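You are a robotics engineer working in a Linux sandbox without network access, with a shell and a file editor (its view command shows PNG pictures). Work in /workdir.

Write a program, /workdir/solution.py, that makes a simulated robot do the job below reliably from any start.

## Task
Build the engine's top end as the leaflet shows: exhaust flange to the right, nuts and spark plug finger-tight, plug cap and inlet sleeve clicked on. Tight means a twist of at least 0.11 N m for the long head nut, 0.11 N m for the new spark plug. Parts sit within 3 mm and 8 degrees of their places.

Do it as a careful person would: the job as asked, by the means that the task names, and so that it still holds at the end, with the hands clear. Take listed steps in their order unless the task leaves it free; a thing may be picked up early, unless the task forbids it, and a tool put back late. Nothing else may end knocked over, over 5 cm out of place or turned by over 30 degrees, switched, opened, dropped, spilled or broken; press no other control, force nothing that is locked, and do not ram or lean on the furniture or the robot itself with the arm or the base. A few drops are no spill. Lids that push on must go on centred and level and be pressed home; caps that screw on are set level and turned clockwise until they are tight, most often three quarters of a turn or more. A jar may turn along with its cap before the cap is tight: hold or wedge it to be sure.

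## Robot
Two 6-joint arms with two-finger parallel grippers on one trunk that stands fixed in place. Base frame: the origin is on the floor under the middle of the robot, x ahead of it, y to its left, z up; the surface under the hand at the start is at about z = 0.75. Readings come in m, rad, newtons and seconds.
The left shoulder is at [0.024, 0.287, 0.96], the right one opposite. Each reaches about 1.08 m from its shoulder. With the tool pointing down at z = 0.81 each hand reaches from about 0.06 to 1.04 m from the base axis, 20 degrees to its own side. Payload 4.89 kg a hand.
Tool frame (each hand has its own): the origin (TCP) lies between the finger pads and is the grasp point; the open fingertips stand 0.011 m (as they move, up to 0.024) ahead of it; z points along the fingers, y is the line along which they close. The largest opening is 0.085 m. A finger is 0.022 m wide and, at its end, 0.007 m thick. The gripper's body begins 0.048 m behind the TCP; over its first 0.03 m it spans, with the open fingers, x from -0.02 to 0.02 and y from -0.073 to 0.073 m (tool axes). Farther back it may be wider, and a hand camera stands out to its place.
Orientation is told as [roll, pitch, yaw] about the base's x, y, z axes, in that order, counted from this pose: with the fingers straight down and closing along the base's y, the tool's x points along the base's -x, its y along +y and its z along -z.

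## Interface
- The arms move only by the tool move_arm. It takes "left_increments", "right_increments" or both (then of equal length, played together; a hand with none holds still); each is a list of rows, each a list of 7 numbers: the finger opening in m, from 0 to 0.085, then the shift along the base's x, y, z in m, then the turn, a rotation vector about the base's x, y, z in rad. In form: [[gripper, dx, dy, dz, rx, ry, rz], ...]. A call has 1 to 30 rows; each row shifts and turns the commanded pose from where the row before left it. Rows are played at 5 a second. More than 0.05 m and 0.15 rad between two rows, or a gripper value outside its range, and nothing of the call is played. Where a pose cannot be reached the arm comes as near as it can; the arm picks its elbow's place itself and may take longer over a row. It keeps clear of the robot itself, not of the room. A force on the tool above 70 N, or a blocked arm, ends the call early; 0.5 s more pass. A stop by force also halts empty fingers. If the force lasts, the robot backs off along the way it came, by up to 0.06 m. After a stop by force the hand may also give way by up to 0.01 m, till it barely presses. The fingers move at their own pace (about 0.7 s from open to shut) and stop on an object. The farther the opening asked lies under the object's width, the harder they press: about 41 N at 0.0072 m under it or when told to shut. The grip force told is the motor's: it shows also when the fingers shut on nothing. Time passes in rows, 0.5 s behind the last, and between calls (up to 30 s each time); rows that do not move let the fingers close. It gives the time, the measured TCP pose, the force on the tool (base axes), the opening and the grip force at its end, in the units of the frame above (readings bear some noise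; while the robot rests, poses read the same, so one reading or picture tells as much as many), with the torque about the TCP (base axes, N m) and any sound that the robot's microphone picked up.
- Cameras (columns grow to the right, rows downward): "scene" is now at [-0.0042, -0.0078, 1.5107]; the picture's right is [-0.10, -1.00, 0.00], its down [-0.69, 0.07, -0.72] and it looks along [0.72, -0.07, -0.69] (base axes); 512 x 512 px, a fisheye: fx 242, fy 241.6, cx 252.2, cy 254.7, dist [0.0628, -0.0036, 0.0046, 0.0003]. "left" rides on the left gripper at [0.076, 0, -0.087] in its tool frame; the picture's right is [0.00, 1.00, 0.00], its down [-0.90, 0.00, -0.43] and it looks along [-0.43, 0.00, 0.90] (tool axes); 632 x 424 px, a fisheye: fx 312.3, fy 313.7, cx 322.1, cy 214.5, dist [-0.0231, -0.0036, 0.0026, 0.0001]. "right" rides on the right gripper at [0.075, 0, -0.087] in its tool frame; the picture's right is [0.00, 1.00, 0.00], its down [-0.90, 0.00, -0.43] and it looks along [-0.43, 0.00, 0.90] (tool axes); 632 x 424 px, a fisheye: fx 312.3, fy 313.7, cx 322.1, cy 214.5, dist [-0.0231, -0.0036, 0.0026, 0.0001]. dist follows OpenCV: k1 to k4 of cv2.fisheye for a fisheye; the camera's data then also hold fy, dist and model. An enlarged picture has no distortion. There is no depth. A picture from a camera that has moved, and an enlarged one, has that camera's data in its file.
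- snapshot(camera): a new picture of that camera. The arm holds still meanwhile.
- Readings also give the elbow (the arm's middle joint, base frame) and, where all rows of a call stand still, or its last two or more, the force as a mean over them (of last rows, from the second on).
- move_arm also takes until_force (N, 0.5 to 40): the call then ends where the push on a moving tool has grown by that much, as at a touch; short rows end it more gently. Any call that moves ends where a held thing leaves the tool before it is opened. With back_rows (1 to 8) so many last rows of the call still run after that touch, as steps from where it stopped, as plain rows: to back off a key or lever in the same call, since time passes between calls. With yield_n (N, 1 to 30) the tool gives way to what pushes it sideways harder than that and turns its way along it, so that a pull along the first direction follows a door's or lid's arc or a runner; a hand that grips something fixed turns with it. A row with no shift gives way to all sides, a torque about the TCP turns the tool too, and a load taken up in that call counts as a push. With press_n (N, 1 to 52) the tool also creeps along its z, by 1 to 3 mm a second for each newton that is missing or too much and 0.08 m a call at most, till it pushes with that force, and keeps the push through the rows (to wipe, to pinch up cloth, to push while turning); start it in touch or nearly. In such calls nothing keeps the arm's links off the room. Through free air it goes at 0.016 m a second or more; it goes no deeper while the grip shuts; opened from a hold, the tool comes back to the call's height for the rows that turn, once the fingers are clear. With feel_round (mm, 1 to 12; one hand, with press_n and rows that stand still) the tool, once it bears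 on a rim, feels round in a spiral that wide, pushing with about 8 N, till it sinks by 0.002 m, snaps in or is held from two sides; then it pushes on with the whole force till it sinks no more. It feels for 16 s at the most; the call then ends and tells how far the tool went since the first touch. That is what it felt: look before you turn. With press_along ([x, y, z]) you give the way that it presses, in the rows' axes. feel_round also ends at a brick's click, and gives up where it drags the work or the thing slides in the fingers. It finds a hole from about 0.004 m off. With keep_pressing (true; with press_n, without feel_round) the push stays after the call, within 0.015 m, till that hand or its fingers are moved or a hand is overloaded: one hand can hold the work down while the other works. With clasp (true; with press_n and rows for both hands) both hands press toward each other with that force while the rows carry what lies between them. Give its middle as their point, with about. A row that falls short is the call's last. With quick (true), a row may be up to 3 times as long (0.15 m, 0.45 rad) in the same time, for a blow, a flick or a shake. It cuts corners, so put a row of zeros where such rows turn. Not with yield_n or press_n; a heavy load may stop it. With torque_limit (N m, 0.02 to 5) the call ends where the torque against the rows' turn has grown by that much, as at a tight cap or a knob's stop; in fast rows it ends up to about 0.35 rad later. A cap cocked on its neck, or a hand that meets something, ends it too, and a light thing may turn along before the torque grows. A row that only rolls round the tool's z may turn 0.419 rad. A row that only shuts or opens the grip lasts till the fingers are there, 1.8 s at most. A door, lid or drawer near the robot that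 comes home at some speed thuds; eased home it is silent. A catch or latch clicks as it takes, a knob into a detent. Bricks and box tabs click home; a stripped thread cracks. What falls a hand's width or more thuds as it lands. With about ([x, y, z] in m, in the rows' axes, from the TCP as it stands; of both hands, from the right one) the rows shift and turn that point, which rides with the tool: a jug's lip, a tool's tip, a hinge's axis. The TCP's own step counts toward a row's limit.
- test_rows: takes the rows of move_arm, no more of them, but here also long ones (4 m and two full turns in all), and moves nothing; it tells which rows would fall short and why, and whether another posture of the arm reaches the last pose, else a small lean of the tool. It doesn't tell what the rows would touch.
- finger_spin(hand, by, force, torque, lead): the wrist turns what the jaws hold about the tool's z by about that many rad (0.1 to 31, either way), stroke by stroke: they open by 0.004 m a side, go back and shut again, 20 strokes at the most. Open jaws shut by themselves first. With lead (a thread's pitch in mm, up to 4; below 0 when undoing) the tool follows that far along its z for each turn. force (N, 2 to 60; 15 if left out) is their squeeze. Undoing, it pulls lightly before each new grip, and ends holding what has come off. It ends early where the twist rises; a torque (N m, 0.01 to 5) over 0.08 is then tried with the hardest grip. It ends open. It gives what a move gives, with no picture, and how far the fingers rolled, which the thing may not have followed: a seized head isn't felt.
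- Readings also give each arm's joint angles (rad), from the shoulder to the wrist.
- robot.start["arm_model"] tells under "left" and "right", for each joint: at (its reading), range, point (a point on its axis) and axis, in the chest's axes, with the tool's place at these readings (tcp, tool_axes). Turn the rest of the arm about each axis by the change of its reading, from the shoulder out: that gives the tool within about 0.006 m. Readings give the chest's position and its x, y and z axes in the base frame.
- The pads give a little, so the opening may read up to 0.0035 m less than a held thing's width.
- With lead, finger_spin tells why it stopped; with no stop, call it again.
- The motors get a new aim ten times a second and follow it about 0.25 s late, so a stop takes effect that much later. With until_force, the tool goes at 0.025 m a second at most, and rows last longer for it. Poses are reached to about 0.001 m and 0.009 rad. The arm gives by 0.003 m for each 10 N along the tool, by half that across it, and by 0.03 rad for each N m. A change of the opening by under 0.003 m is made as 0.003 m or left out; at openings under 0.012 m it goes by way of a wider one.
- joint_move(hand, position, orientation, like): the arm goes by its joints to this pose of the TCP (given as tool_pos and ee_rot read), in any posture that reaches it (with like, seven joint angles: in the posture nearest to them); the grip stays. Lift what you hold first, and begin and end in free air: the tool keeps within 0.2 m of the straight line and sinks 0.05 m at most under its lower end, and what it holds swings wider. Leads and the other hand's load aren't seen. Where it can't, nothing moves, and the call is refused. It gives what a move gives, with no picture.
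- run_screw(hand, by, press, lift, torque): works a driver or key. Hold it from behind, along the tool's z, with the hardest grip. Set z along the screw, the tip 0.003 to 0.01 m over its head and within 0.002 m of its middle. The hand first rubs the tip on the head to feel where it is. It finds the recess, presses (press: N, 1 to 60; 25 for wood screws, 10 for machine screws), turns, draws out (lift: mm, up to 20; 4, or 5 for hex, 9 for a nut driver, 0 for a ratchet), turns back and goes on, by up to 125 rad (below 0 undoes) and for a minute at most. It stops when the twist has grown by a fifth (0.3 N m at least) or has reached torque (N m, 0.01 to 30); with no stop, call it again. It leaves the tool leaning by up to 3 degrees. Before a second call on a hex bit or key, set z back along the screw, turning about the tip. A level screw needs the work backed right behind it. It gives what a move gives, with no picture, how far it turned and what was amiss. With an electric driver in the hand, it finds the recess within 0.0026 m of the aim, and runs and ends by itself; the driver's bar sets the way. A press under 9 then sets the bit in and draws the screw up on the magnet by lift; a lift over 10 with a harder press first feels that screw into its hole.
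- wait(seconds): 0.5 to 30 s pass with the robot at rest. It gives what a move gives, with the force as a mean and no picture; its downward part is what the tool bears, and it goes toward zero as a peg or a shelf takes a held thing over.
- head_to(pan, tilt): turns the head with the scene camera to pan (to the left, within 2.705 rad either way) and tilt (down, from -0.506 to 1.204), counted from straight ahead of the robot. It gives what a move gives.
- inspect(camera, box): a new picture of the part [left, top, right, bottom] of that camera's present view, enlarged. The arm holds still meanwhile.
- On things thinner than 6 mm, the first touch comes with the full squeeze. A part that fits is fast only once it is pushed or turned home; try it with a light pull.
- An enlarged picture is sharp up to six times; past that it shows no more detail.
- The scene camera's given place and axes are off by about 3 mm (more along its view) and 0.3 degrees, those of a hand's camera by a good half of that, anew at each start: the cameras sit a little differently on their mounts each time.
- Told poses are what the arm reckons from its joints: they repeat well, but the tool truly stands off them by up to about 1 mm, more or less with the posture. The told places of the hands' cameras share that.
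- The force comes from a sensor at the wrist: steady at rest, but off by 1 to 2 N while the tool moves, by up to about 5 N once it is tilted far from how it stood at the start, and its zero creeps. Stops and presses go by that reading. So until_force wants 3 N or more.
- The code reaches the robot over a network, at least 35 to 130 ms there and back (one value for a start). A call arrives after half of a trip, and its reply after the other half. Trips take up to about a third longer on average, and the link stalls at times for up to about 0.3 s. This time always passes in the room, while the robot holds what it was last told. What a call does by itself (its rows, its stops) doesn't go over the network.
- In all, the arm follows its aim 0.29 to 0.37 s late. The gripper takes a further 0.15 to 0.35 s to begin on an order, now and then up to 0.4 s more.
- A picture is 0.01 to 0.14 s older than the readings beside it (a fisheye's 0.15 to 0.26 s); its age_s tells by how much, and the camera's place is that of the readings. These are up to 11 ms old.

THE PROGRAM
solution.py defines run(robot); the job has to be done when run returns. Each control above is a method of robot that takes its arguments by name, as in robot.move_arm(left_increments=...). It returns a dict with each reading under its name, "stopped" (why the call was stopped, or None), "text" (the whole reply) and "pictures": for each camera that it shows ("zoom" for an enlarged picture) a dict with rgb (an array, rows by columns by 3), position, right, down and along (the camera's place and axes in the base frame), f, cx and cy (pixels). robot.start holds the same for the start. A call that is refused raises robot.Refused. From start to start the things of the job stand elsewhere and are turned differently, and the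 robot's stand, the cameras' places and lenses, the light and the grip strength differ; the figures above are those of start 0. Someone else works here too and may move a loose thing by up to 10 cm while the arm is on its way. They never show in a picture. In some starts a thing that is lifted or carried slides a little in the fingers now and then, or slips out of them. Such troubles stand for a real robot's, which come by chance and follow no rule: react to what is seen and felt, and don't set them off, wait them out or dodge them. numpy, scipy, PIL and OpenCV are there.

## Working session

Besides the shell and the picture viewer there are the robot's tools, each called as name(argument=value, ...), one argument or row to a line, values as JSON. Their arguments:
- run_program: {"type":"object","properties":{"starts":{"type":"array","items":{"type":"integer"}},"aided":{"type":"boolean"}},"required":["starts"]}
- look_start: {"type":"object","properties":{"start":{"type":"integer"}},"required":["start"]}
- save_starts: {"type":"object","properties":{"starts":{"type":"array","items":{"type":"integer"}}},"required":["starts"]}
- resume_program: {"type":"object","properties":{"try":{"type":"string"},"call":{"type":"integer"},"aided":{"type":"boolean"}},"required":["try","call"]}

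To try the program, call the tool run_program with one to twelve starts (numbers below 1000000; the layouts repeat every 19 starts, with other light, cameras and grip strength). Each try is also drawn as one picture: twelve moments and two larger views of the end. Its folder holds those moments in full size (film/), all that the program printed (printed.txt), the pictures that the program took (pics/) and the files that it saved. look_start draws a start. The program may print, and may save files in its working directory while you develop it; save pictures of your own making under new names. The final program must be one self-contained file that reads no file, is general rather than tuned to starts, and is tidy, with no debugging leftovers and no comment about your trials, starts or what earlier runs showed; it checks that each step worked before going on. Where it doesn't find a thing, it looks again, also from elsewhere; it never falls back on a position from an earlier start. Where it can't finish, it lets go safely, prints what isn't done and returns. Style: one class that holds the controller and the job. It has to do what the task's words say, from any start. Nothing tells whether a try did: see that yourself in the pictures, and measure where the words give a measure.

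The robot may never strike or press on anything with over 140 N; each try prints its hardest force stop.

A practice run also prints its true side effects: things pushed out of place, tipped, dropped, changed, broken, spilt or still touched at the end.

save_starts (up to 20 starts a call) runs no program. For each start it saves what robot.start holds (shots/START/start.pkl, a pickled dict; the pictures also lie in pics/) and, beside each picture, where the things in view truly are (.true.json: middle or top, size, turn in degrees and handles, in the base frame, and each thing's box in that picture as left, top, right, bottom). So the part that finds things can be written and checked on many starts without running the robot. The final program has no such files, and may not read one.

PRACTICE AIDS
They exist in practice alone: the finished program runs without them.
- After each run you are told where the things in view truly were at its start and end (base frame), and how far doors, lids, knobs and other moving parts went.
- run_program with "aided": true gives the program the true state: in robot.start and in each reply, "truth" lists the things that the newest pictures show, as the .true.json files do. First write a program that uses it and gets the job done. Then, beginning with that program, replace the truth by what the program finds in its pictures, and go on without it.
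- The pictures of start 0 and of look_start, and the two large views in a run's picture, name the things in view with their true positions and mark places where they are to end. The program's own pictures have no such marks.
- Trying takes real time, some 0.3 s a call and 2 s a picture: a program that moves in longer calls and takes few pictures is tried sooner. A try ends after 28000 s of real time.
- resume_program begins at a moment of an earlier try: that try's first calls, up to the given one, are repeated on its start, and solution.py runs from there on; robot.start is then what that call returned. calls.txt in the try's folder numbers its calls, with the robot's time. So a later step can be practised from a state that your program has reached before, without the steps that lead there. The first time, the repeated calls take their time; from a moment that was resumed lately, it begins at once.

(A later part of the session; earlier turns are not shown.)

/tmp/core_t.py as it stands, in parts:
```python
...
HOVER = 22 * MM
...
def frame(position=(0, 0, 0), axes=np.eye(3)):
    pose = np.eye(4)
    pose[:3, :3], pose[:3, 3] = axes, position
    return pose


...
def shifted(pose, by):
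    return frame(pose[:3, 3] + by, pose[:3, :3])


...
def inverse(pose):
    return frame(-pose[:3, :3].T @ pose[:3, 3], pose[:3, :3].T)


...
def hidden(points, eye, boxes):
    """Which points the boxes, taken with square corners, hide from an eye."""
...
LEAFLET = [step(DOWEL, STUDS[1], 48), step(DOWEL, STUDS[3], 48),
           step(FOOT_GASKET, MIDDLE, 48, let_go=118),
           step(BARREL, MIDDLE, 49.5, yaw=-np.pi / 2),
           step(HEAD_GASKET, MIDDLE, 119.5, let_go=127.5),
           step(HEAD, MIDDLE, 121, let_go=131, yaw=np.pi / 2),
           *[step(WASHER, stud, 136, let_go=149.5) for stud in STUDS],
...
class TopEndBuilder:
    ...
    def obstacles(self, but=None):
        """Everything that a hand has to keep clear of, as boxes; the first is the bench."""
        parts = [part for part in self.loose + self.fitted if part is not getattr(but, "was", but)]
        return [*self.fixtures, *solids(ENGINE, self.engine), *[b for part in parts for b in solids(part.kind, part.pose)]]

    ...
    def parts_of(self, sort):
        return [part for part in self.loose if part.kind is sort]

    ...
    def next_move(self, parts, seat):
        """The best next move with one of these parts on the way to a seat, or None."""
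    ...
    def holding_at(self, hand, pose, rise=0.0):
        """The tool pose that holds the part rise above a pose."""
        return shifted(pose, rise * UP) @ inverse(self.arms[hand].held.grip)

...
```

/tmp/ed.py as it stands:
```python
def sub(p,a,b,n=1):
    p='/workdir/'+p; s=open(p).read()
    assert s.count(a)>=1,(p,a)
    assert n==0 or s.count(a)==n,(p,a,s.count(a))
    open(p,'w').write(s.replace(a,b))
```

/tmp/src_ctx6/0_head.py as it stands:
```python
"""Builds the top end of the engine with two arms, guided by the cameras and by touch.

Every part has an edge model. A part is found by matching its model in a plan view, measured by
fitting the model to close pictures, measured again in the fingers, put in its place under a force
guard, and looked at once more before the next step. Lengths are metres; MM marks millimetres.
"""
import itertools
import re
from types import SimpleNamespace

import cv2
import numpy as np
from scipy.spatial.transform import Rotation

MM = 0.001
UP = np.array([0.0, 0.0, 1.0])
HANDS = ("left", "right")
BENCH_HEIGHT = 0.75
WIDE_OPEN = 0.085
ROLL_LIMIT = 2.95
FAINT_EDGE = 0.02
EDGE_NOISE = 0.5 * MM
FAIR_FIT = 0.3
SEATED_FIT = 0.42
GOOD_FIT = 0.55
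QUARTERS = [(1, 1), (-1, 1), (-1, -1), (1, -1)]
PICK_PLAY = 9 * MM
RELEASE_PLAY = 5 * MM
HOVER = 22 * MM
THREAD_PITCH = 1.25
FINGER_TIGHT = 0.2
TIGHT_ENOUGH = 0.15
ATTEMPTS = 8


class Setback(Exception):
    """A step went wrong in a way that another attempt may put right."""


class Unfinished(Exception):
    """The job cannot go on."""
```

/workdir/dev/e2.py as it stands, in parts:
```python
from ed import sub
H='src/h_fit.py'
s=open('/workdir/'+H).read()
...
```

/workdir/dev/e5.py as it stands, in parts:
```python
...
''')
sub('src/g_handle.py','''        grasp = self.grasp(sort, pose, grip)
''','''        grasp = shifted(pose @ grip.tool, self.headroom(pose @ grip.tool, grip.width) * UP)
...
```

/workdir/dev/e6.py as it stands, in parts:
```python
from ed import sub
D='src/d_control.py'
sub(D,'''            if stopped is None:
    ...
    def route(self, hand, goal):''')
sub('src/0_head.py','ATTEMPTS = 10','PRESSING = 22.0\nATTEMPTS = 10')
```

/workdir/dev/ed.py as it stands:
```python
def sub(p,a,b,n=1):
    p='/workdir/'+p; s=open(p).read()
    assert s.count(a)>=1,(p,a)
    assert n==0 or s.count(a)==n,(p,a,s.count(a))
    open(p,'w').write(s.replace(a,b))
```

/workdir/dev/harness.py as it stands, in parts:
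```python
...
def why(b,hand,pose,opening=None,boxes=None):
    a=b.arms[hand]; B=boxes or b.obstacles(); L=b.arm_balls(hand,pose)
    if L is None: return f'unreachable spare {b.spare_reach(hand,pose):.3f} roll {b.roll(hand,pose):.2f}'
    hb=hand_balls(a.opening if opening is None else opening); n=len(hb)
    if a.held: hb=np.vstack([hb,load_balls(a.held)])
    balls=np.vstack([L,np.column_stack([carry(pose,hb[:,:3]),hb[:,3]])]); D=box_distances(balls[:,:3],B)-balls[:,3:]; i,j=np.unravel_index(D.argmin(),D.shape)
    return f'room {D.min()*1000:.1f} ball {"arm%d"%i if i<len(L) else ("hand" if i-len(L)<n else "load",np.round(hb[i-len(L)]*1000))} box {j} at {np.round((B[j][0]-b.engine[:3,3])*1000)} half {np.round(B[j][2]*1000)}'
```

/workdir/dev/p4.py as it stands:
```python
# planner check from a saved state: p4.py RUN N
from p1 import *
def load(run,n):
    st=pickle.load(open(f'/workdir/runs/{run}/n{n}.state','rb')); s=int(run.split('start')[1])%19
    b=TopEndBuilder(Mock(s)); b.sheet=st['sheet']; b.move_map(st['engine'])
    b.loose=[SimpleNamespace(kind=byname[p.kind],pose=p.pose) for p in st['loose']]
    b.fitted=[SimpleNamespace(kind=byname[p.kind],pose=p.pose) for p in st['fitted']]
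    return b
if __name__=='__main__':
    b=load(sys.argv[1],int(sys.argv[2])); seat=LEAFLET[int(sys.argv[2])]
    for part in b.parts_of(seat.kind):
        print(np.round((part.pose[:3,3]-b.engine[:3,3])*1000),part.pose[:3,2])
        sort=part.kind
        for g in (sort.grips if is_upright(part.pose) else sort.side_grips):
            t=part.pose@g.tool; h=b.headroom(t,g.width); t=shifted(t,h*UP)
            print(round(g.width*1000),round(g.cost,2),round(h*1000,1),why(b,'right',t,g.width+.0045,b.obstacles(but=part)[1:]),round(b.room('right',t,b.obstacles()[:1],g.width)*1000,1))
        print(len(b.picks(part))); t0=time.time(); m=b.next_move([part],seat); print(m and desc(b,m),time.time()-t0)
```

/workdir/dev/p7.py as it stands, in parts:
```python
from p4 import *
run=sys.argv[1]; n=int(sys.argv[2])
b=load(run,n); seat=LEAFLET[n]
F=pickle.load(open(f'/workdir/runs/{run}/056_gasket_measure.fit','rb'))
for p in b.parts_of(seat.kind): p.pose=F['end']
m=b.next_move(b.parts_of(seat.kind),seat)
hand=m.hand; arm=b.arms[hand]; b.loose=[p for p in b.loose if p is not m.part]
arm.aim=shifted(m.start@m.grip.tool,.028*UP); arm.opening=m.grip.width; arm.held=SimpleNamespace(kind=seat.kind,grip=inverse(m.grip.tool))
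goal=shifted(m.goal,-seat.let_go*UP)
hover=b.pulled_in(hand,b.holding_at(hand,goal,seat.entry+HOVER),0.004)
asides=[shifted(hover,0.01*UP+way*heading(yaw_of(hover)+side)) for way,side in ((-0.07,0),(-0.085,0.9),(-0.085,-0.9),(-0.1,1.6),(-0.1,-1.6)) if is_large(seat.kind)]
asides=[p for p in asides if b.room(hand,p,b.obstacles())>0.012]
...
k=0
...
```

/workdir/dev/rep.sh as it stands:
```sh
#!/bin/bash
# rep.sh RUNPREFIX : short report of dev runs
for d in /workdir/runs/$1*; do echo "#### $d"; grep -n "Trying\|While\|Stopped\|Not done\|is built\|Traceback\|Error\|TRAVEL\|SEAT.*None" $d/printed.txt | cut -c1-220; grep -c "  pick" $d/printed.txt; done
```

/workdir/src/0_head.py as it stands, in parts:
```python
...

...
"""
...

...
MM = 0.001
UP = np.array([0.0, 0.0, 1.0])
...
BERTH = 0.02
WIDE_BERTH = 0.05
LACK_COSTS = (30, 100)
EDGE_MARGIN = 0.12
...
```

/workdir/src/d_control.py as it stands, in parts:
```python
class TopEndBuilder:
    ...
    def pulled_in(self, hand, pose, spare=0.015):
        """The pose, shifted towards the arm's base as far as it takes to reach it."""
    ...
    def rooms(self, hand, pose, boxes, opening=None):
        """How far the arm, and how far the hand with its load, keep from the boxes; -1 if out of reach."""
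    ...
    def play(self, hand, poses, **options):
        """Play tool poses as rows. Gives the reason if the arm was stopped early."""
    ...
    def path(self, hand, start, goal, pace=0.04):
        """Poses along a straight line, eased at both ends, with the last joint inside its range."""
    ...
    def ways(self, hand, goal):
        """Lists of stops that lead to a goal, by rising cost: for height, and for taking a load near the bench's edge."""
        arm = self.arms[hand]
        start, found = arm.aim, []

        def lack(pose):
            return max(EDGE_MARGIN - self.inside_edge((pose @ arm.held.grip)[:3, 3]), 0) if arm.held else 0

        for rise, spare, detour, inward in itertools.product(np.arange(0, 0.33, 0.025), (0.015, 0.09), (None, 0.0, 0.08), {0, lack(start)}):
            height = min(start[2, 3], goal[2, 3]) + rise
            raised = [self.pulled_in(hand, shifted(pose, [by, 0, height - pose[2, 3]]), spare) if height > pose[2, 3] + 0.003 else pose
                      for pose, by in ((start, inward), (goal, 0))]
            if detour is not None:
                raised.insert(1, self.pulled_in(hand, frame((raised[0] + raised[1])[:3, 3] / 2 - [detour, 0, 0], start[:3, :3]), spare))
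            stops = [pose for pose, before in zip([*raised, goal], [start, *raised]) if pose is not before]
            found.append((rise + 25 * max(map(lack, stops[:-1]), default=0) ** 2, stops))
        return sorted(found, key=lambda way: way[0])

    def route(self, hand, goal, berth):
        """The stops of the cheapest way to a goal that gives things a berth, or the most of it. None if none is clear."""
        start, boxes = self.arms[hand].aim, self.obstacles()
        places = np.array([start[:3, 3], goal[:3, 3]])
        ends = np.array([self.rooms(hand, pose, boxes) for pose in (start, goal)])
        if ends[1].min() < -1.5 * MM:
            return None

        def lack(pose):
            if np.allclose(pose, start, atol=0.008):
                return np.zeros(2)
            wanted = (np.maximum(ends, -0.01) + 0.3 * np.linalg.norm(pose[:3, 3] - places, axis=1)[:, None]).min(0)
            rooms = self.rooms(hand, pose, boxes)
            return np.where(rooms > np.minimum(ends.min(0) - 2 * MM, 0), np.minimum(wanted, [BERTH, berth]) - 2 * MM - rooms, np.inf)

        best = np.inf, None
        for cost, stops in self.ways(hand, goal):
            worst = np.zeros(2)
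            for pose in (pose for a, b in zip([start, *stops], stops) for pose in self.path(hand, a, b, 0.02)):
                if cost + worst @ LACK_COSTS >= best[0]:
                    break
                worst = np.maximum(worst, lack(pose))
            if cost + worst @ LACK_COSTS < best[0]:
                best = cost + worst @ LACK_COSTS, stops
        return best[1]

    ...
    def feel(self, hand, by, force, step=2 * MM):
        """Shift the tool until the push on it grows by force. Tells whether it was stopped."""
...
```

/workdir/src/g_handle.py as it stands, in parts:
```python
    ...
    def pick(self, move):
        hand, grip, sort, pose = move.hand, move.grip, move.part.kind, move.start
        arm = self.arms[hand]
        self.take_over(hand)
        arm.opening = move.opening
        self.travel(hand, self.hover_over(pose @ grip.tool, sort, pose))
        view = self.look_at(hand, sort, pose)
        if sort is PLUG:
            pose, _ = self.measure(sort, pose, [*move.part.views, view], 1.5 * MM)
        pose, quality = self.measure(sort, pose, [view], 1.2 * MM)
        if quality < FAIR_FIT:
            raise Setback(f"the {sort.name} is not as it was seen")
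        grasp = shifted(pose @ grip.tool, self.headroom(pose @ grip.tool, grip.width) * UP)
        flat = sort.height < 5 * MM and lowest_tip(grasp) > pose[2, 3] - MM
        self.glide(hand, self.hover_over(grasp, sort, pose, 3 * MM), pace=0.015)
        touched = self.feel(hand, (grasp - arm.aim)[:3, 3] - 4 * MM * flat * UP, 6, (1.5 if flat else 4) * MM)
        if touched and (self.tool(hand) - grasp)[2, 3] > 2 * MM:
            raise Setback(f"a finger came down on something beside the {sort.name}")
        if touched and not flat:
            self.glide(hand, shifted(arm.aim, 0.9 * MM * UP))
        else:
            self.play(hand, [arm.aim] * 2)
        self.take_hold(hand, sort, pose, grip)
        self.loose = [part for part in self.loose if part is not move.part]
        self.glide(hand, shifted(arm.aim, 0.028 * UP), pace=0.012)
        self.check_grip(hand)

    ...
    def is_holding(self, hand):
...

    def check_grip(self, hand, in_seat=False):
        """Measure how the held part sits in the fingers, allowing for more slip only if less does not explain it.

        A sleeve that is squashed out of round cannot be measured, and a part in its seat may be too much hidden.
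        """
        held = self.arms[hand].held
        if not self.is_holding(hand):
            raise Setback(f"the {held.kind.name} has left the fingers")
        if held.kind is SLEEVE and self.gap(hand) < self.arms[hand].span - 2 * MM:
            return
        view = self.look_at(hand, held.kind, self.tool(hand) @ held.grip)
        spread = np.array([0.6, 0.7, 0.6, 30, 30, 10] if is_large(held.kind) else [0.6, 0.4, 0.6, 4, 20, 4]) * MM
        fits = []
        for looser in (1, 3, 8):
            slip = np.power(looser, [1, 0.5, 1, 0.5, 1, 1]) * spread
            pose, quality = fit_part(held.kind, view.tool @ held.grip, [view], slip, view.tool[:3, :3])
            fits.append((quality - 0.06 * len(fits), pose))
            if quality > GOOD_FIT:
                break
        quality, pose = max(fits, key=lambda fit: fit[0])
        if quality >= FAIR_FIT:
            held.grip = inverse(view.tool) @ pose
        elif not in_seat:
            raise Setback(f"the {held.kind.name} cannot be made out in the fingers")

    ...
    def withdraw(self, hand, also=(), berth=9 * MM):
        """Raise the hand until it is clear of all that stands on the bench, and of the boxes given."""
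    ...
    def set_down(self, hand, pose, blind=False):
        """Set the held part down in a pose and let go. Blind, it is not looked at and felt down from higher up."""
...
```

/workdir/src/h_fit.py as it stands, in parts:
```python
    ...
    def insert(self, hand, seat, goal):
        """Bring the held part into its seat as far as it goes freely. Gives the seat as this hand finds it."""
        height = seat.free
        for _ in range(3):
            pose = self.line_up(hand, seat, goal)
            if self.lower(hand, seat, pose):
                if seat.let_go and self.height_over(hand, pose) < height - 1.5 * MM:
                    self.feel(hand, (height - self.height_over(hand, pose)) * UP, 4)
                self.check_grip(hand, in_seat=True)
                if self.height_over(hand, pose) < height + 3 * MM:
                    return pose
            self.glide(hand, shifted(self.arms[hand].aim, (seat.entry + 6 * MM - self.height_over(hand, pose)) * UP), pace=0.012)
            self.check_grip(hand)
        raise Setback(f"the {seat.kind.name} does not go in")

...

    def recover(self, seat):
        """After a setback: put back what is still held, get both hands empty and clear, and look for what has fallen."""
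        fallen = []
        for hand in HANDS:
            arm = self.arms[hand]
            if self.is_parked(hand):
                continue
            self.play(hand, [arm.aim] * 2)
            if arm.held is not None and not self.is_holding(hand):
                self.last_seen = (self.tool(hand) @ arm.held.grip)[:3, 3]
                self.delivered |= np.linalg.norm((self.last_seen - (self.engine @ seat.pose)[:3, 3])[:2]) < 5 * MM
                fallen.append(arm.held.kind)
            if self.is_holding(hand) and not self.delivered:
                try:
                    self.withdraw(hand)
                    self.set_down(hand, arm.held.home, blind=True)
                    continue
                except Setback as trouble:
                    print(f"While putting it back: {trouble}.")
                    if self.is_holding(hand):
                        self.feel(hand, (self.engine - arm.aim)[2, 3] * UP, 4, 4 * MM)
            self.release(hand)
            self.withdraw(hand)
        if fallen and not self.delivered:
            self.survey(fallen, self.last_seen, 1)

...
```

```bash
cd /workdir/dev && nproc && ls ../runs | grep ^039 | tr '\n' ' '; (for r in 039_start49 039_start50 039_start51 039_start52 039_start55 039_start56; do timeout 550 python3 p6.py $r > /tmp/p6_$r.txt 2>&1 & done; wait); cat /tmp/p6_039*.txt
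```

```text
2
039_start49 039_start50 039_start51 039_start52 039_start53 039_start54 039_start55 039_start56 039_start57 039_start58 039_start59 039_start60 039_start49
   0:73,-272,28>73,-272,128>-33,32,175  5.6s
   1:-138,-103,28>-72,-103,103>-70,-89,139>33,-32,175  3.8s
   2:32,334,40>32,334,165>-64,132,175>0,-70,185  6.6s
   3:-50,190,28>-50,190,178>-67,-53,185  4.8s
   4:-90,334,40>-72,334,165>-67,-53,185  5.1s
   5:82,202,28>82,202,78>54,139,131>53,67,185  2.0s
   6:-122,-149,40>-72,-149,190>32,33,190>32,33,175  3.7s
   8:15,-149,40>15,-149,140>-88,-93,157>-32,-33,175  1.6s
   9:-77,-149,40>-72,-149,165>33,-32,175  3.8s
   14:-110,-440,28>-72,-440,178>0,0,178>0,0,161  6.5s
   16:51,-465,28>-95,-233,52>-82,-0,75  5.4s
039_start50
   0:-6,-349,28>-46,-352,153>-85,-169,164>-32,33,175  6.7s
   1:-150,-93,28>-86,-99,103>-99,-103,139>32,-33,175  3.1s
   2:31,336,40>31,336,90>-13,148,137>70,-0,185  4.2s
039_start51
   0:129,-190,28>90,-201,153>-32,33,175  8.5s
   1:133,-413,28>133,-413,53>32,-33,175  2.2s
   2:32,334,40>32,334,65>-19,218,125>53,67,185  2.5s
   3:-74,200,28>-72,200,178>-0,-70,185  8.5s
   4:-92,336,40>53,67,185  1.2s
   5:80,204,28>80,204,78>-14,140,132>53,67,185  1.2s
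   6:-30,-149,40>-30,-149,190>33,32,190>33,32,175  1.6s
   8:-122,-149,40>-72,-149,165>-33,-32,175  2.4s
   9:14,-148,40>14,-148,165>-57,-90,170>32,-33,175  2.2s
   14:-90,-260,28>-72,-260,203>-26,-15,203>-4,-3,161  5.2s
   15:-50,-240,28>-50,-240,103>-25,-121,160>0,0,216  1.9s
   16:87,-378,28>-27,-387,353>-149,-44,353>-82,0,75  10.9s
039_start52
   0:-29,-386,28>-29,-386,103>-117,-170,139>-32,33,175  7.1s
   1:70,-214,28>70,-214,78>-30,-124,127>32,-33,175  2.4s
   2:32,336,40>32,336,65>-18,221,125>53,67,185  2.0s
   3:-104,168,28>-72,168,153>53,67,185  7.0s
   4:-92,334,40>-72,334,90>-107,218,138>53,67,185  3.5s
   5:54,204,28>54,204,78>40,142,132>53,67,185  1.9s
   6:-78,-149,40>-72,-149,190>33,32,190>33,32,175  3.9s
   8:14,-148,40>14,-148,140>-88,-93,158>-33,-32,175  1.9s
   9:-31,-149,40>-31,-149,165>-80,-93,170>32,-33,175  1.6s
   14:-110,-260,28>-72,-260,178>0,0,178>0,0,161  5.4s
   15:-30,-240,28>-30,-240,78>-95,-120,147>0,0,216  1.8s
   16:146,-287,28>146,-287,153>-48,-144,153>-82,0,153>-82,0,75  6.7s
039_start55
   0:58,-306,28>58,-306,153>-32,33,175  8.0s
   1:125,-5,28>125,-5,128>32,-33,175  2.6s
   2:30,334,40>30,334,65>-19,220,125>53,67,185  1.8s
   3:-106,156,28>-72,156,153>53,67,185  6.8s
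   4:-92,334,40>-72,334,90>-107,218,138>53,67,185  2.2s
   5:68,198,28>68,198,78>41,135,132>53,67,185  1.2s
   6:-32,-149,40>-32,-149,190>33,32,190>33,32,175  1.9s
   8:15,-149,40>15,-149,140>-88,-93,157>-33,-32,175  1.6s
   9:-123,-150,40>-72,-150,165>32,-33,175  3.0s
   14:-50,-240,28>-50,-240,178>0,0,178>0,0,161  3.0s
   15:50,-220,28>50,-220,103>-55,-110,160>0,0,216  2.5s
   16:-17,-450,28>-130,-226,52>-82,0,75  4.0s
039_start56
   0:83,-348,28>83,-348,128>-33,32,175  6.1s
   1:124,-106,28>124,-106,128>33,-32,175  3.0s
   2:32,334,40>32,334,65>-18,220,125>53,67,185  2.6s
   3:-126,138,28>-72,138,153>-75,101,169>-0,70,185  7.7s
```

```bash
cd /workdir; for r in 033 035 036 039; do dev/rep.sh $r | grep -v "^[0-9]*$" | cut -c1-150; done | grep -v "SEAT" | head -120
```

```text
#### /workdir/runs/033_start20
367:Stopped: no new spark plug can be taken.
368:Not done: new spark plug, red plug cap, inlet sleeve.
#### /workdir/runs/033_start21
458:The top end is built.
#### /workdir/runs/033_start22
418:The top end is built.
#### /workdir/runs/033_start25
440:Trying again: the fingers did not close on the inlet sleeve.
454:Trying again: the right arm stopped in row 2 (right hand): the held thing left the tool; the commanded pose is now the measured one.
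482:The top end is built.
#### /workdir/runs/035_start27
468:The top end is built.
#### /workdir/runs/035_start30
96:Trying again: the cylinder barrel is not as it was seen.
155:Trying again: the left arm stopped in row 12 (left hand): the held thing left the tool; the commanded pose is now the measured one.
163:Trying again: the cylinder head is not as it was seen.
170:Trying again: the cylinder head is not as it was seen.
177:Trying again: the cylinder head is not as it was seen.
184:Trying again: the cylinder head is not as it was seen.
191:Trying again: the cylinder head is not as it was seen.
198:Trying again: the cylinder head is not as it was seen.
205:Trying again: the cylinder head is not as it was seen.
212:Trying again: the cylinder head is not as it was seen.
219:Trying again: the cylinder head is not as it was seen.
220:Stopped: the cylinder head could not be fitted.
221:Not done: cylinder head, head washer, head washer, head washer, head washer, long head nut, long head nut, long head nut, long head nut, new spark
#### /workdir/runs/035_start31
298:Trying again: the right arm stopped in row 5 (right hand): the held thing left the tool; the commanded pose is now the measured one.
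495:The top end is built.
#### /workdir/runs/035_start33
348:Trying again: the right arm stopped in row 5 (right hand): the held thing left the tool; the commanded pose is now the measured one.
490:The top end is built.
#### /workdir/runs/036_start30
99:Trying again: the left arm stopped in row 8 (left hand): the held thing left the tool; the commanded pose is now the measured one.
136:Trying again: the left arm stopped in row 9 (left hand): the held thing left the tool; the commanded pose is now the measured one.
363:Trying again: the fingers did not close on the copper head gasket.
650:Trying again: the copper head gasket has not come to stand ready.
682:Trying again: the copper head gasket is not as it was seen.
958:Trying again: the copper head gasket has not come to stand ready.
1240:Trying again: the copper head gasket has not come to stand ready.
1521:Trying again: the copper head gasket has not come to stand ready.
1805:Trying again: the copper head gasket has not come to stand ready.
2096:Trying again: the copper head gasket has not come to stand ready.
2370:Trying again: the copper head gasket has not come to stand ready.
2371:Stopped: the copper head gasket could not be fitted.
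2372:Not done: copper head gasket, cylinder head, head washer, head washer, head washer, head washer, long head nut, long head nut, long head nut, lon
#### /workdir/runs/036_start38
441:Trying again: the right arm stopped in row 22 (right hand): the held thing left the tool; the commanded pose is now the measured one.
485:The top end is built.
#### /workdir/runs/036_start39
470:The top end is built.
#### /workdir/runs/036_start42
464:The top end is built.
#### /workdir/runs/036_start43
223:Trying again: the head washer cannot be taken hold of again.
397:Trying again: the right arm stopped in row 17 (right hand): the held thing left the tool; the commanded pose is now the measured one.
510:The top end is built.
#### /workdir/runs/036_start45
353:Trying again: the long head nut is not as it was seen.
482:The top end is built.
#### /workdir/runs/036_start47
417:Trying again: the right arm stopped in row 22 (right hand): the held thing left the tool; the commanded pose is now the measured one.
481:The top end is built.
#### /workdir/runs/036_start48
55:Trying again: the hollow dowel cannot be made out in the fingers.
340:Trying again: the right arm stopped in row 5 (right hand): the held thing left the tool; the commanded pose is now the measured one.
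516:Trying again: the right arm stopped in row 5 (right hand): the held thing left the tool; the commanded pose is now the measured one.
543:The top end is built.
#### /workdir/runs/039_start49
455:The top end is built.
#### /workdir/runs/039_start50
76:Trying again: the left arm stopped in row 23 (left hand): the force on the tool passed its limit at 74 N (the readings are from after the stop); th
78:While putting it back: the left arm stopped in row 5 (left hand): the force on the tool passed its limit at 98 N (the readings are from after the s
122:Stopped: no green foot gasket can be found.
123:Not done: green foot gasket, cylinder barrel, copper head gasket, cylinder head, head washer, head washer, head washer, head washer, long head nut
#### /workdir/runs/039_start51
308:Trying again: the long head nut is not as it was seen.
469:The top end is built.
#### /workdir/runs/039_start52
452:The top end is built.
#### /workdir/runs/039_start53
1:Stopped: the engine and its leaflet are not in sight.
2:Not done: hollow dowel, hollow dowel, green foot gasket, cylinder barrel, copper head gasket, cylinder head, head washer, head washer, head washer, 
#### /workdir/runs/039_start54
121:Trying again: the cylinder head is not as it was seen.
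324:Trying again: the right arm stopped in row 5 (right hand): the held thing left the tool; the commanded pose is now the measured one.
527:The top end is built.
#### /workdir/runs/039_start55
465:The top end is built.
#### /workdir/runs/039_start56
88:Trying again: the left arm stopped in row 5 (left hand): the held thing left the tool; the commanded pose is now the measured one.
104:Trying again: the left arm stopped in row 1 (left hand): the held thing left the tool; the commanded pose is now the measured one.
161:Stopped: no cylinder barrel can be found.
162:Not done: cylinder barrel, copper head gasket, cylinder head, head washer, head washer, head washer, head washer, long head nut, long head nut, lo
#### /workdir/runs/039_start57
41:Trying again: the hollow dowel is not as it was seen.
462:The top end is built.
#### /workdir/runs/039_start58
469:The top end is built.
#### /workdir/runs/039_start59
449:The top end is built.
#### /workdir/runs/039_start60
427:The top end is built.
```

```bash
cd /workdir && python3 - <<'E'
import sys; sys.path.insert(0,'/workdir/dev')
from ed import sub
sub('src/0_head.py',"LACK_COSTS = (30, 100)","LACK_COSTS = (1500, 5000)")
sub('src/d_control.py',"""                if cost + worst @ LACK_COSTS >= best[0]:""","""                if cost + worst ** 2 @ LACK_COSTS >= best[0]:""")
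sub('src/d_control.py',"""            if cost + worst @ LACK_COSTS < best[0]:
                best = cost + worst @ LACK_COSTS, stops""","""            if cost + worst ** 2 @ LACK_COSTS < best[0]:
                best = cost + worst ** 2 @ LACK_COSTS, stops""")
sub('src/g_handle.py',"def check_grip(self, hand, in_seat=False):","def check_grip(self, hand, strict=True):")
sub('src/g_handle.py',"A sleeve that is squashed out of round cannot be measured, and a part in its seat may be too much hidden.","A sleeve that is squashed out of round cannot be measured. Unless strict, a part that cannot be made out passes too.")
sub('src/g_handle.py',"        elif not in_seat:","        elif strict:")
sub('src/h_fit.py',"self.check_grip(hand, in_seat=True)","self.check_grip(hand, strict=False)")
sub('src/h_fit.py','''    def recover(self, seat):''','''    def put_back(self, hand):
        """Take the held part back to where it came from or, failing that, lower it where it is."""
        arm = self.arms[hand]
        for _ in range(2):
            try:
                self.withdraw(hand, berth=BERTH)
                self.check_grip(hand, strict=False)
                return self.set_down(hand, arm.held.home, blind=True)
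            except Setback as trouble:
                print(f"While putting it back: {trouble}.")
                if not self.is_holding(hand):
                    return None
        return self.feel(hand, (self.engine - arm.aim)[2, 3] * UP, 4, 4 * MM)

    def recover(self, seat):''')
sub('src/h_fit.py','''            self.play(hand, [arm.aim] * 2)
            if arm.held is not None and not self.is_holding(hand):''','''            self.play(hand, [arm.aim] * 2)
            if self.is_holding(hand) and not self.delivered:
                self.put_back(hand)
            if arm.held is not None and not self.is_holding(hand):''')
sub('src/h_fit.py','''            if self.is_holding(hand) and not self.delivered:
                try:
                    self.withdraw(hand)
                    self.set_down(hand, arm.held.home, blind=True)
                    continue
                except Setback as trouble:
                    print(f"While putting it back: {trouble}.")
                    if self.is_holding(hand):
                        self.feel(hand, (self.engine - arm.aim)[2, 3] * UP, 4, 4 * MM)
''','')
E
grep -n "in_seat" src/*.py dev/*.py | grep -v "_in_seat"; cd dev; python3 p7.py 039_start50 2 | cut -c1-90 | sed -n 16,26p; python3 p6.py 039_start51 039_start56; cat s53b.py
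```

```text
15 [-43. 180. 181.] [ -7. 177. 163.] -94 1.69 room 79.8 ball arm3 box 9 at [211. 979. 375.
16 [-38. 172. 182.] [ -2. 167. 164.] -99 1.62 room 80.3 ball ('load', array([ 44., -80.,  
17 [-30. 163. 184.] [  5. 154. 166.] -104 1.52 room 64.2 ball ('load', array([ 44., -80., 
18 [-21. 151. 186.] [ 13. 138. 167.] -111 1.42 room 46.5 ball ('load', array([ 44., -80., 
19 [-11. 139. 187.] [ 21. 121. 169.] -119 1.3 room 29.6 ball ('load', array([ 44., -80.,  
20 [ -0. 125. 190.] [ 29. 103. 171.] -127 1.17 room 19.3 ball ('load', array([ 44., -80., 
21 [ 11. 111. 192.] [ 36.  85. 174.] -136 1.03 room 21.4 ball ('load', array([ 44., -63., 
22 [ 22.  97. 194.] [ 43.  68. 176.] -144 0.9 room 22.7 ball ('load', array([ 27., -63.,  
23 [ 33.  83. 196.] [ 50.  52. 178.] -152 0.77 room 24.8 ball ('load', array([ 27., -45., 
24 [ 43.  71. 198.] [ 55.  37. 180.] -160 0.65 room 26.8 ball ('load', array([ 27., -27., 
25 [ 52.  59. 200.] [ 60.  24. 181.] -166 0.54 room 26.8 ball ('hand', array([  8., -12., 
039_start51
   0:129,-190,28>100,-199,128>-32,33,175  2.0s
   1:133,-413,28>133,-413,53>32,-33,175  0.8s
   2:32,334,40>32,334,65>-19,218,125>53,67,185  0.5s
   3:-74,200,28>-72,200,153>-64,89,169>-0,-70,185  3.1s
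   4:-92,336,40>53,67,185  1.0s
   5:80,204,28>66,207,53>35,149,119>53,67,185  0.9s
   6:-30,-149,40>-30,-149,165>33,32,175  0.6s
   8:-122,-149,40>-72,-149,140>-33,-32,175  0.7s
   9:14,-148,40>14,-148,165>-57,-90,170>32,-33,175  0.8s
   14:-90,-260,28>-72,-260,203>-26,-15,203>-4,-3,161  2.3s
   15:-50,-240,28>-105,-121,122>0,0,216  0.5s
   16:87,-378,28>18,-383,278>-111,-19,278>-82,0,75  3.7s
039_start56
   0:83,-348,28>83,-348,128>-33,32,175  1.2s
   1:124,-106,28>124,-106,103>33,-32,175  0.6s
   2:32,334,40>-18,220,112>53,67,185  0.4s
   3:-126,138,28>-72,138,153>-75,101,169>-0,70,185  1.6s
from t import *
from PIL import Image
def loadpic(f):
    j=json.load(open(f[:-4]+'.json')); j['rgb']=np.array(Image.open(f).convert('RGB'))
    return j
fs=sorted(glob.glob('/workdir/runs/03[3569]*/pics/001_scene.png'))+sorted(glob.glob('/workdir/shots/*/pics/*scene.png'))
ims=[]
for f in fs:
    j=loadpic(f); view=make_view(j)
    c=np.array([0.8, 0, BENCH_HEIGHT])
    plan=plan_of(view, c, 0.6, 4 * MM)
    engines = matches(plan, ENGINE_LOOK, 0.4, 4)
    e=engines[0][1]
    sheets = matches(plan_of(view, carry(e, [0.22, 0, 0]), 0.6, 4 * MM), SHEET_LOOK, 0.22, 4)
    pts=plan_grid(frame(c),.6,.004); col=sample(view,project(view,pts)); T=np.log(col+.04)@TONE_AXES
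    cool=abs(T[...,0]-np.nanpercentile(T[...,0],15))<.1; ref=np.median(T[cool],0)
    tb=(np.log(colours(view,carry(e,[[x,y,0] for x in (-.17,0.1) for y in (-.55,-.5,-.3,.4)]))+.04)@TONE_AXES)
    print(f.split('/')[3],[round(s,2) for s,p in engines[:2]],[round(s,2) for s,p in sheets[:2]],'ref',ref.round(2),'bench',np.median(tb,0).round(2),'cool',cool.mean().round(2))
    if '53' in f or '52' in f: ims.append(ortho(view,frame(c),.6,.002))
mont(ims,2,600)
```

```bash
cd /workdir && python3 - <<'E'
import sys; sys.path.insert(0,'/workdir/dev')
from ed import sub
sub('src/d_control.py',"""        for rise, spare, detour, inward in itertools.product(np.arange(0, 0.33, 0.025), (0.015, 0.09), (None, 0.0, 0.08), {0, lack(start)}):""",
"""        detours = [None, *itertools.product((0.0, 0.08), (start[:3, :3], goal[:3, :3]))]
        for rise, spare, detour, inward in itertools.product(np.arange(0, 0.33, 0.025), (0.015, 0.09), detours, {0, lack(start)}):""")
sub('src/d_control.py',"frame((raised[0] + raised[1])[:3, 3] / 2 - [detour, 0, 0], start[:3, :3]), spare))","frame((raised[0] + raised[1])[:3, 3] / 2 - [detour[0], 0, 0], detour[1]), spare))")
sub('src/d_control.py',"""        for cost, stops in self.ways(hand, goal):
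            worst = np.zeros(2)""","""        for cost, stops in itertools.takewhile(lambda way: way[0] < best[0], self.ways(hand, goal)):
            worst = np.zeros(2)""")
E
cd dev; python3 p6.py 039_start51 039_start52
```

```text
039_start51
   0:129,-190,28>100,-199,128>36,-90,152>-32,33,175  3.1s
   1:133,-413,28>133,-413,53>32,-33,175  0.5s
   2:32,334,40>32,334,65>-19,218,125>53,67,185  0.5s
   3:-74,200,28>-72,200,153>-64,89,169>-0,-70,185  3.0s
   4:-92,336,40>53,67,185  0.2s
   5:80,204,28>66,207,53>35,149,119>53,67,185  0.5s
   6:-30,-149,40>-30,-149,165>33,32,175  1.0s
   8:-122,-149,40>-72,-149,140>-53,-88,157>-33,-32,175  0.8s
   9:14,-148,40>14,-148,165>23,-90,170>32,-33,175  1.4s
   14:-90,-260,28>-72,-260,203>-26,-15,203>-4,-3,161  4.4s
   15:-50,-240,28>-105,-121,122>0,0,216  0.5s
   16:87,-378,28>18,-383,278>-111,-19,278>-82,0,75  7.7s
039_start52
   0:-29,-386,28>-29,-386,103>-104,-183,139>-32,33,175  1.7s
   1:70,-214,28>-30,-124,102>32,-33,175  0.5s
   2:32,336,40>-18,221,112>53,67,185  0.3s
   3:-104,168,28>-72,168,153>53,67,185  2.4s
   4:-92,334,40>-82,182,113>53,67,185  0.3s
   5:54,204,28>54,204,78>40,142,132>53,67,185  0.8s
   6:-78,-149,40>-72,-149,165>-19,-61,170>33,32,175  2.9s
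   8:14,-148,40>14,-148,115>-90,-88,145>-33,-32,175  1.0s
   9:-31,-149,40>-31,-149,165>2,-88,170>32,-33,175  1.0s
   14:-110,-260,28>-72,-260,178>0,0,178>0,0,161  3.4s
   15:-30,-240,28>-95,-120,122>0,0,216  0.6s
   16:146,-287,28>146,-287,153>-48,-144,153>-82,0,153>-82,0,75  7.3s
```

```bash
cd /workdir && python3 - <<'E'
import sys; sys.path.insert(0,'/workdir/dev')
from ed import sub
sub('src/d_control.py',"""        detours = [None, *itertools.product((0.0, 0.08), (start[:3, :3], goal[:3, :3]))]
        for rise, spare, detour, inward in itertools.product(np.arange(0, 0.33, 0.025), (0.015, 0.09), detours, {0, lack(start)}):""","""        for rise, spare, detour, inward in itertools.product(np.arange(0, 0.33, 0.025), (0.015, 0.09), (None, 0.0, 0.08), {0, lack(start)}):""")
sub('src/d_control.py',"frame((raised[0] + raised[1])[:3, 3] / 2 - [detour[0], 0, 0], detour[1]), spare))","frame((raised[0] + raised[1])[:3, 3] / 2 - [detour, 0, 0], start[:3, :3]), spare))")
E
cd dev; cat > p8.py <<'E'
from p4 import *
run=sys.argv[1]; n=int(sys.argv[2])
b=load(run,n); seat=LEAFLET[n]
m=b.next_move(b.parts_of(seat.kind),seat)
hand=m.hand; arm=b.arms[hand]; b.loose=[p for p in b.loose if p is not m.part]
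arm.aim=shifted(m.start@m.grip.tool,.028*UP); arm.opening=m.grip.width; arm.held=SimpleNamespace(kind=seat.kind,grip=inverse(m.grip.tool))
goal=shifted(m.goal,-seat.let_go*UP)
hover=b.pulled_in(hand,b.holding_at(hand,goal,seat.entry+HOVER),0.004)
E=b.engine[:3,3]; boxes=b.obstacles()
print(hand,why(b,hand,arm.aim),'\n',why(b,hand,hover))
for cost,stops in b.ways(hand,hover)[:60:2]:
    P=[p for a,c in zip([arm.aim,*stops],stops) for p in b.path(hand,a,c,0.02)]
    R=np.array([b.rooms(hand,p,boxes) for p in P]); k=R.min(1)[3:-3].argmin()+3
    print(round(cost,3),[((p[:3,3]-E)*1000).round().astype(int).tolist() for p in stops],k,len(P),why(b,hand,P[k]))
E
python3 p8.py 039_start51 16 | cut -c1-210
```

```text
right room 28.0 ball ('load', array([-6.,  6., 26., 12.])) box 0 at [ 109. -104.  -25.] half [301. 556.  25.] 
 room 10.1 ball ('load', array([-6., -6., 26., 12.])) box 26 at [ 0.  0. 82.] half [52. 52. 32.]
0.0 [[-85, -1, 112]] 23 32 room -9.3 ball ('load', array([-7.,  6., 18., 12.])) box 26 at [ 0.  0. 82.] half [52. 52. 32.]
0.0 [[-85, -1, 112]] 23 32 room -9.3 ball ('load', array([-7.,  6., 18., 12.])) box 26 at [ 0.  0. 82.] half [52. 52. 32.]
0.001 [[-80, -189, 89], [-85, -1, 112]] 29 34 room 9.4 ball ('load', array([-7., -6., 18., 12.])) box 26 at [ 0.  0. 82.] half [52. 52. 32.]
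0.025 [[85, -378, 90], [-85, -1, 112]] 25 34 room -9.3 ball ('load', array([-7.,  6., 18., 12.])) box 26 at [ 0.  0. 82.] half [52. 52. 32.]
0.025 [[85, -378, 90], [-85, -1, 112]] 25 34 room -9.3 ball ('load', array([-7.,  6., 18., 12.])) box 26 at [ 0.  0. 82.] half [52. 52. 32.]
0.026 [[85, -378, 90], [-80, -189, 101], [-85, -1, 112]] 31 36 room 9.4 ball ('load', array([-7., -6., 18., 12.])) box 26 at [ 0.  0. 82.] half [52. 52. 32.]
0.05 [[85, -378, 115], [-85, -1, 112]] 27 35 room -9.1 ball ('load', array([-7.,  0., 18., 12.])) box 26 at [ 0.  0. 82.] half [52. 52. 32.]
0.05 [[85, -378, 115], [-85, -1, 112]] 27 35 room -9.1 ball ('load', array([-7.,  0., 18., 12.])) box 26 at [ 0.  0. 82.] half [52. 52. 32.]
0.051 [[85, -378, 115], [-80, -189, 114], [-85, -1, 112]] 33 38 room 9.4 ball ('load', array([-7., -6., 18., 12.])) box 26 at [ 0.  0. 82.] half [52. 52. 32.]
0.077 [[85, -378, 140], [-85, -1, 140], [-85, -1, 112]] 29 40 room -9.0 ball ('load', array([-6.,  0., 26., 12.])) box 26 at [ 0.  0. 82.] half [52. 52. 32.]
0.077 [[85, -378, 140], [-80, -189, 140], [-85, -1, 140], [-85, -1, 112]] 35 43 room 9.4 ball ('load', array([-6., -6., 26., 12.])) box 26 at [ 0.  0. 82.] half [52. 52. 32.]
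0.077 [[80, -378, 140], [-2, -189, 140], [-85, -1, 140], [-85, -1, 112]] 31 41 room -8.4 ball ('load', array([-7.,  6., 18., 12.])) box 30 at [  0.   0. 127.] half [52. 52.  6.]
0.102 [[85, -378, 165], [-85, -1, 165], [-85, -1, 112]] 31 43 room -3.8 ball ('load', array([-6.,  0., 26., 12.])) box 30 at [  0.   0. 127.] half [52. 52.  6.]
0.102 [[85, -378, 165], [-80, -189, 165], [-85, -1, 165], [-85, -1, 112]] 42 46 room 10.2 ball ('load', array([-6., -6., 26., 12.])) box 30 at [  0.   0. 127.] half [52. 52.  6.]
0.102 [[70, -379, 165], [-7, -190, 165], [-85, -1, 165], [-85, -1, 112]] 33 44 room -3.1 ball ('load', array([-6.,  6., 26., 12.])) box 30 at [  0.   0. 127.] half [52. 52.  6.]
0.127 [[85, -378, 190], [-85, -1, 190], [-85, -1, 112]] 33 47 room 5.0 ball ('load', array([-6.,  6., 26., 12.])) box 40 at [-33. -32. 150.] half [ 8.  8. 12.]
0.127 [[85, -378, 190], [-80, -189, 190], [-85, -1, 190], [-85, -1, 112]] 46 50 room 10.2 ball ('load', array([-6., -6., 26., 12.])) box 30 at [  0.   0. 127.] half [52. 52.  6.]
0.127 [[65, -379, 190], [-10, -190, 190], [-85, -1, 190], [-85, -1, 112]] 36 48 room 8.1 ball ('load', array([-6.,  6., 26., 12.])) box 40 at [-33. -32. 150.] half [ 8.  8. 12.]
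0.152 [[85, -378, 215], [-85, -1, 215], [-85, -1, 112]] 47 51 room 10.2 ball ('load', array([-7., -6., 22., 12.])) box 30 at [  0.   0. 127.] half [52. 52.  6.]
0.152 [[85, -378, 215], [-80, -189, 215], [-85, -1, 215], [-85, -1, 112]] 50 54 room 10.2 ball ('load', array([-7., -6., 22., 12.])) box 30 at [  0.   0. 127.] half [52. 52.  6.]
0.152 [[55, -380, 215], [-15, -190, 215], [-85, -1, 215], [-85, -1, 112]] 48 52 room 10.2 ball ('load', array([-7., -6., 22., 12.])) box 30 at [  0.   0. 127.] half [52. 52.  6.]
0.178 [[85, -378, 240], [-85, -1, 240], [-85, -1, 112]] 51 55 room 10.1 ball ('load', array([-6., -6., 26., 12.])) box 26 at [ 0.  0. 82.] half [52. 52. 32.]
0.178 [[85, -378, 240], [-80, -189, 240], [-85, -1, 240], [-85, -1, 112]] 54 58 room 10.1 ball ('load', array([-6., -6., 26., 12.])) box 26 at [ 0.  0. 82.] half [52. 52. 32.]
0.178 [[50, -381, 240], [-17, -191, 240], [-85, -1, 240], [-85, -1, 112]] 52 56 room 10.1 ball ('load', array([-6., -6., 26., 12.])) box 26 at [ 0.  0. 82.] half [52. 52. 32.]
0.202 [[85, -378, 265], [-85, -1, 265], [-85, -1, 112]] 55 59 room 10.1 ball ('load', array([-6., -6., 26., 12.])) box 26 at [ 0.  0. 82.] half [52. 52. 32.]
0.202 [[85, -378, 265], [-80, -189, 265], [-85, -1, 265], [-85, -1, 112]] 58 62 room 10.1 ball ('load', array([-6., -6., 26., 12.])) box 26 at [ 0.  0. 82.] half [52. 52. 32.]
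0.208 [[40, -381, 265], [-27, -194, 265], [-93, -6, 265], [-85, -1, 112]] 54 58 room 11.4 ball ('load', array([-6., -6., 26., 12.])) box 26 at [ 0.  0. 82.] half [52. 52. 32.]
0.227 [[85, -378, 290], [-85, -1, 290], [-85, -1, 112]] 58 62 room 10.1 ball ('load', array([-6., -6., 26., 12.])) box 26 at [ 0.  0. 82.] half [52. 52. 32.]
0.227 [[85, -378, 290], [-80, -189, 290], [-85, -1, 290], [-85, -1, 112]] 61 65 room 10.1 ball ('load', array([-6., -6., 26., 12.])) box 26 at [ 0.  0. 82.] half [52. 52. 32.]
0.243 [[25, -383, 290], [-38, -197, 290], [-101, -12, 290], [-85, -1, 112]] 58 62 room 12.1 ball ('load', array([-6., -6., 26., 12.])) box 26 at [ 0.  0. 82.] half [52. 52. 32.]
```

```bash
cd /workdir && sed -i 's/LACK_COSTS = (1500, 5000)/LACK_COSTS = (800, 2200)/' src/0_head.py && cd dev && python3 p7.py 039_start50 2 | cut -c1-90 | sed -n 19,24p; python3 p6.py 039_start51 039_start52; ls x_*.py
```

```text
18 [-21. 151. 186.] [ 13. 138. 167.] -111 1.42 room 46.5 ball ('load', array([ 44., -80., 
19 [-11. 139. 187.] [ 21. 121. 169.] -119 1.3 room 29.6 ball ('load', array([ 44., -80.,  
20 [ -0. 125. 190.] [ 29. 103. 171.] -127 1.17 room 19.3 ball ('load', array([ 44., -80., 
21 [ 11. 111. 192.] [ 36.  85. 174.] -136 1.03 room 21.4 ball ('load', array([ 44., -63., 
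22 [ 22.  97. 194.] [ 43.  68. 176.] -144 0.9 room 22.7 ball ('load', array([ 27., -63.,  
23 [ 33.  83. 196.] [ 50.  52. 178.] -152 0.77 room 24.8 ball ('load', array([ 27., -45., 
039_start51
   0:129,-190,28>100,-199,128>-32,33,175  1.6s
   1:133,-413,28>133,-413,53>32,-33,175  0.3s
   2:32,334,40>32,334,65>-19,218,125>53,67,185  0.2s
   3:-74,200,28>-72,200,153>-64,89,169>-0,-70,185  1.6s
   4:-92,336,40>53,67,185  0.1s
   5:80,204,28>66,207,53>35,149,119>53,67,185  0.3s
   6:-30,-149,40>-30,-149,165>33,32,175  0.5s
   8:-122,-149,40>-72,-149,140>-33,-32,175  0.4s
   9:14,-148,40>14,-148,165>-57,-90,170>32,-33,175  0.6s
   14:-90,-260,28>-72,-260,178>-47,-136,178>-22,-13,178>-4,-3,161  1.9s
   15:-50,-240,28>-105,-121,122>0,0,216  0.3s
   16:87,-378,28>-77,-189,52>-82,0,75  1.6s
039_start52
   0:-29,-386,28>-29,-386,78>-117,-170,127>-32,33,175  1.2s
   1:70,-214,28>-30,-124,102>32,-33,175  0.2s
   2:32,336,40>-18,221,112>53,67,185  0.2s
   3:-104,168,28>-72,168,128>-29,125,156>53,67,185  1.8s
   4:-92,334,40>53,67,185  0.3s
   5:54,204,28>54,204,53>44,140,119>53,67,185  0.3s
   6:-78,-149,40>-72,-149,165>33,32,175  1.0s
   8:14,-148,40>14,-148,115>-88,-93,145>-33,-32,175  0.4s
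   9:-31,-149,40>-31,-149,165>32,-33,175  0.5s
   14:-110,-260,28>-72,-260,178>0,0,178>0,0,161  2.1s
   15:-30,-240,28>-95,-120,122>0,0,216  0.2s
   16:146,-287,28>146,-287,153>-48,-144,153>-82,0,153>-82,0,75  2.9s
x_flat.py
x_hold.py
x_sleeve.py
x_wash.py
```

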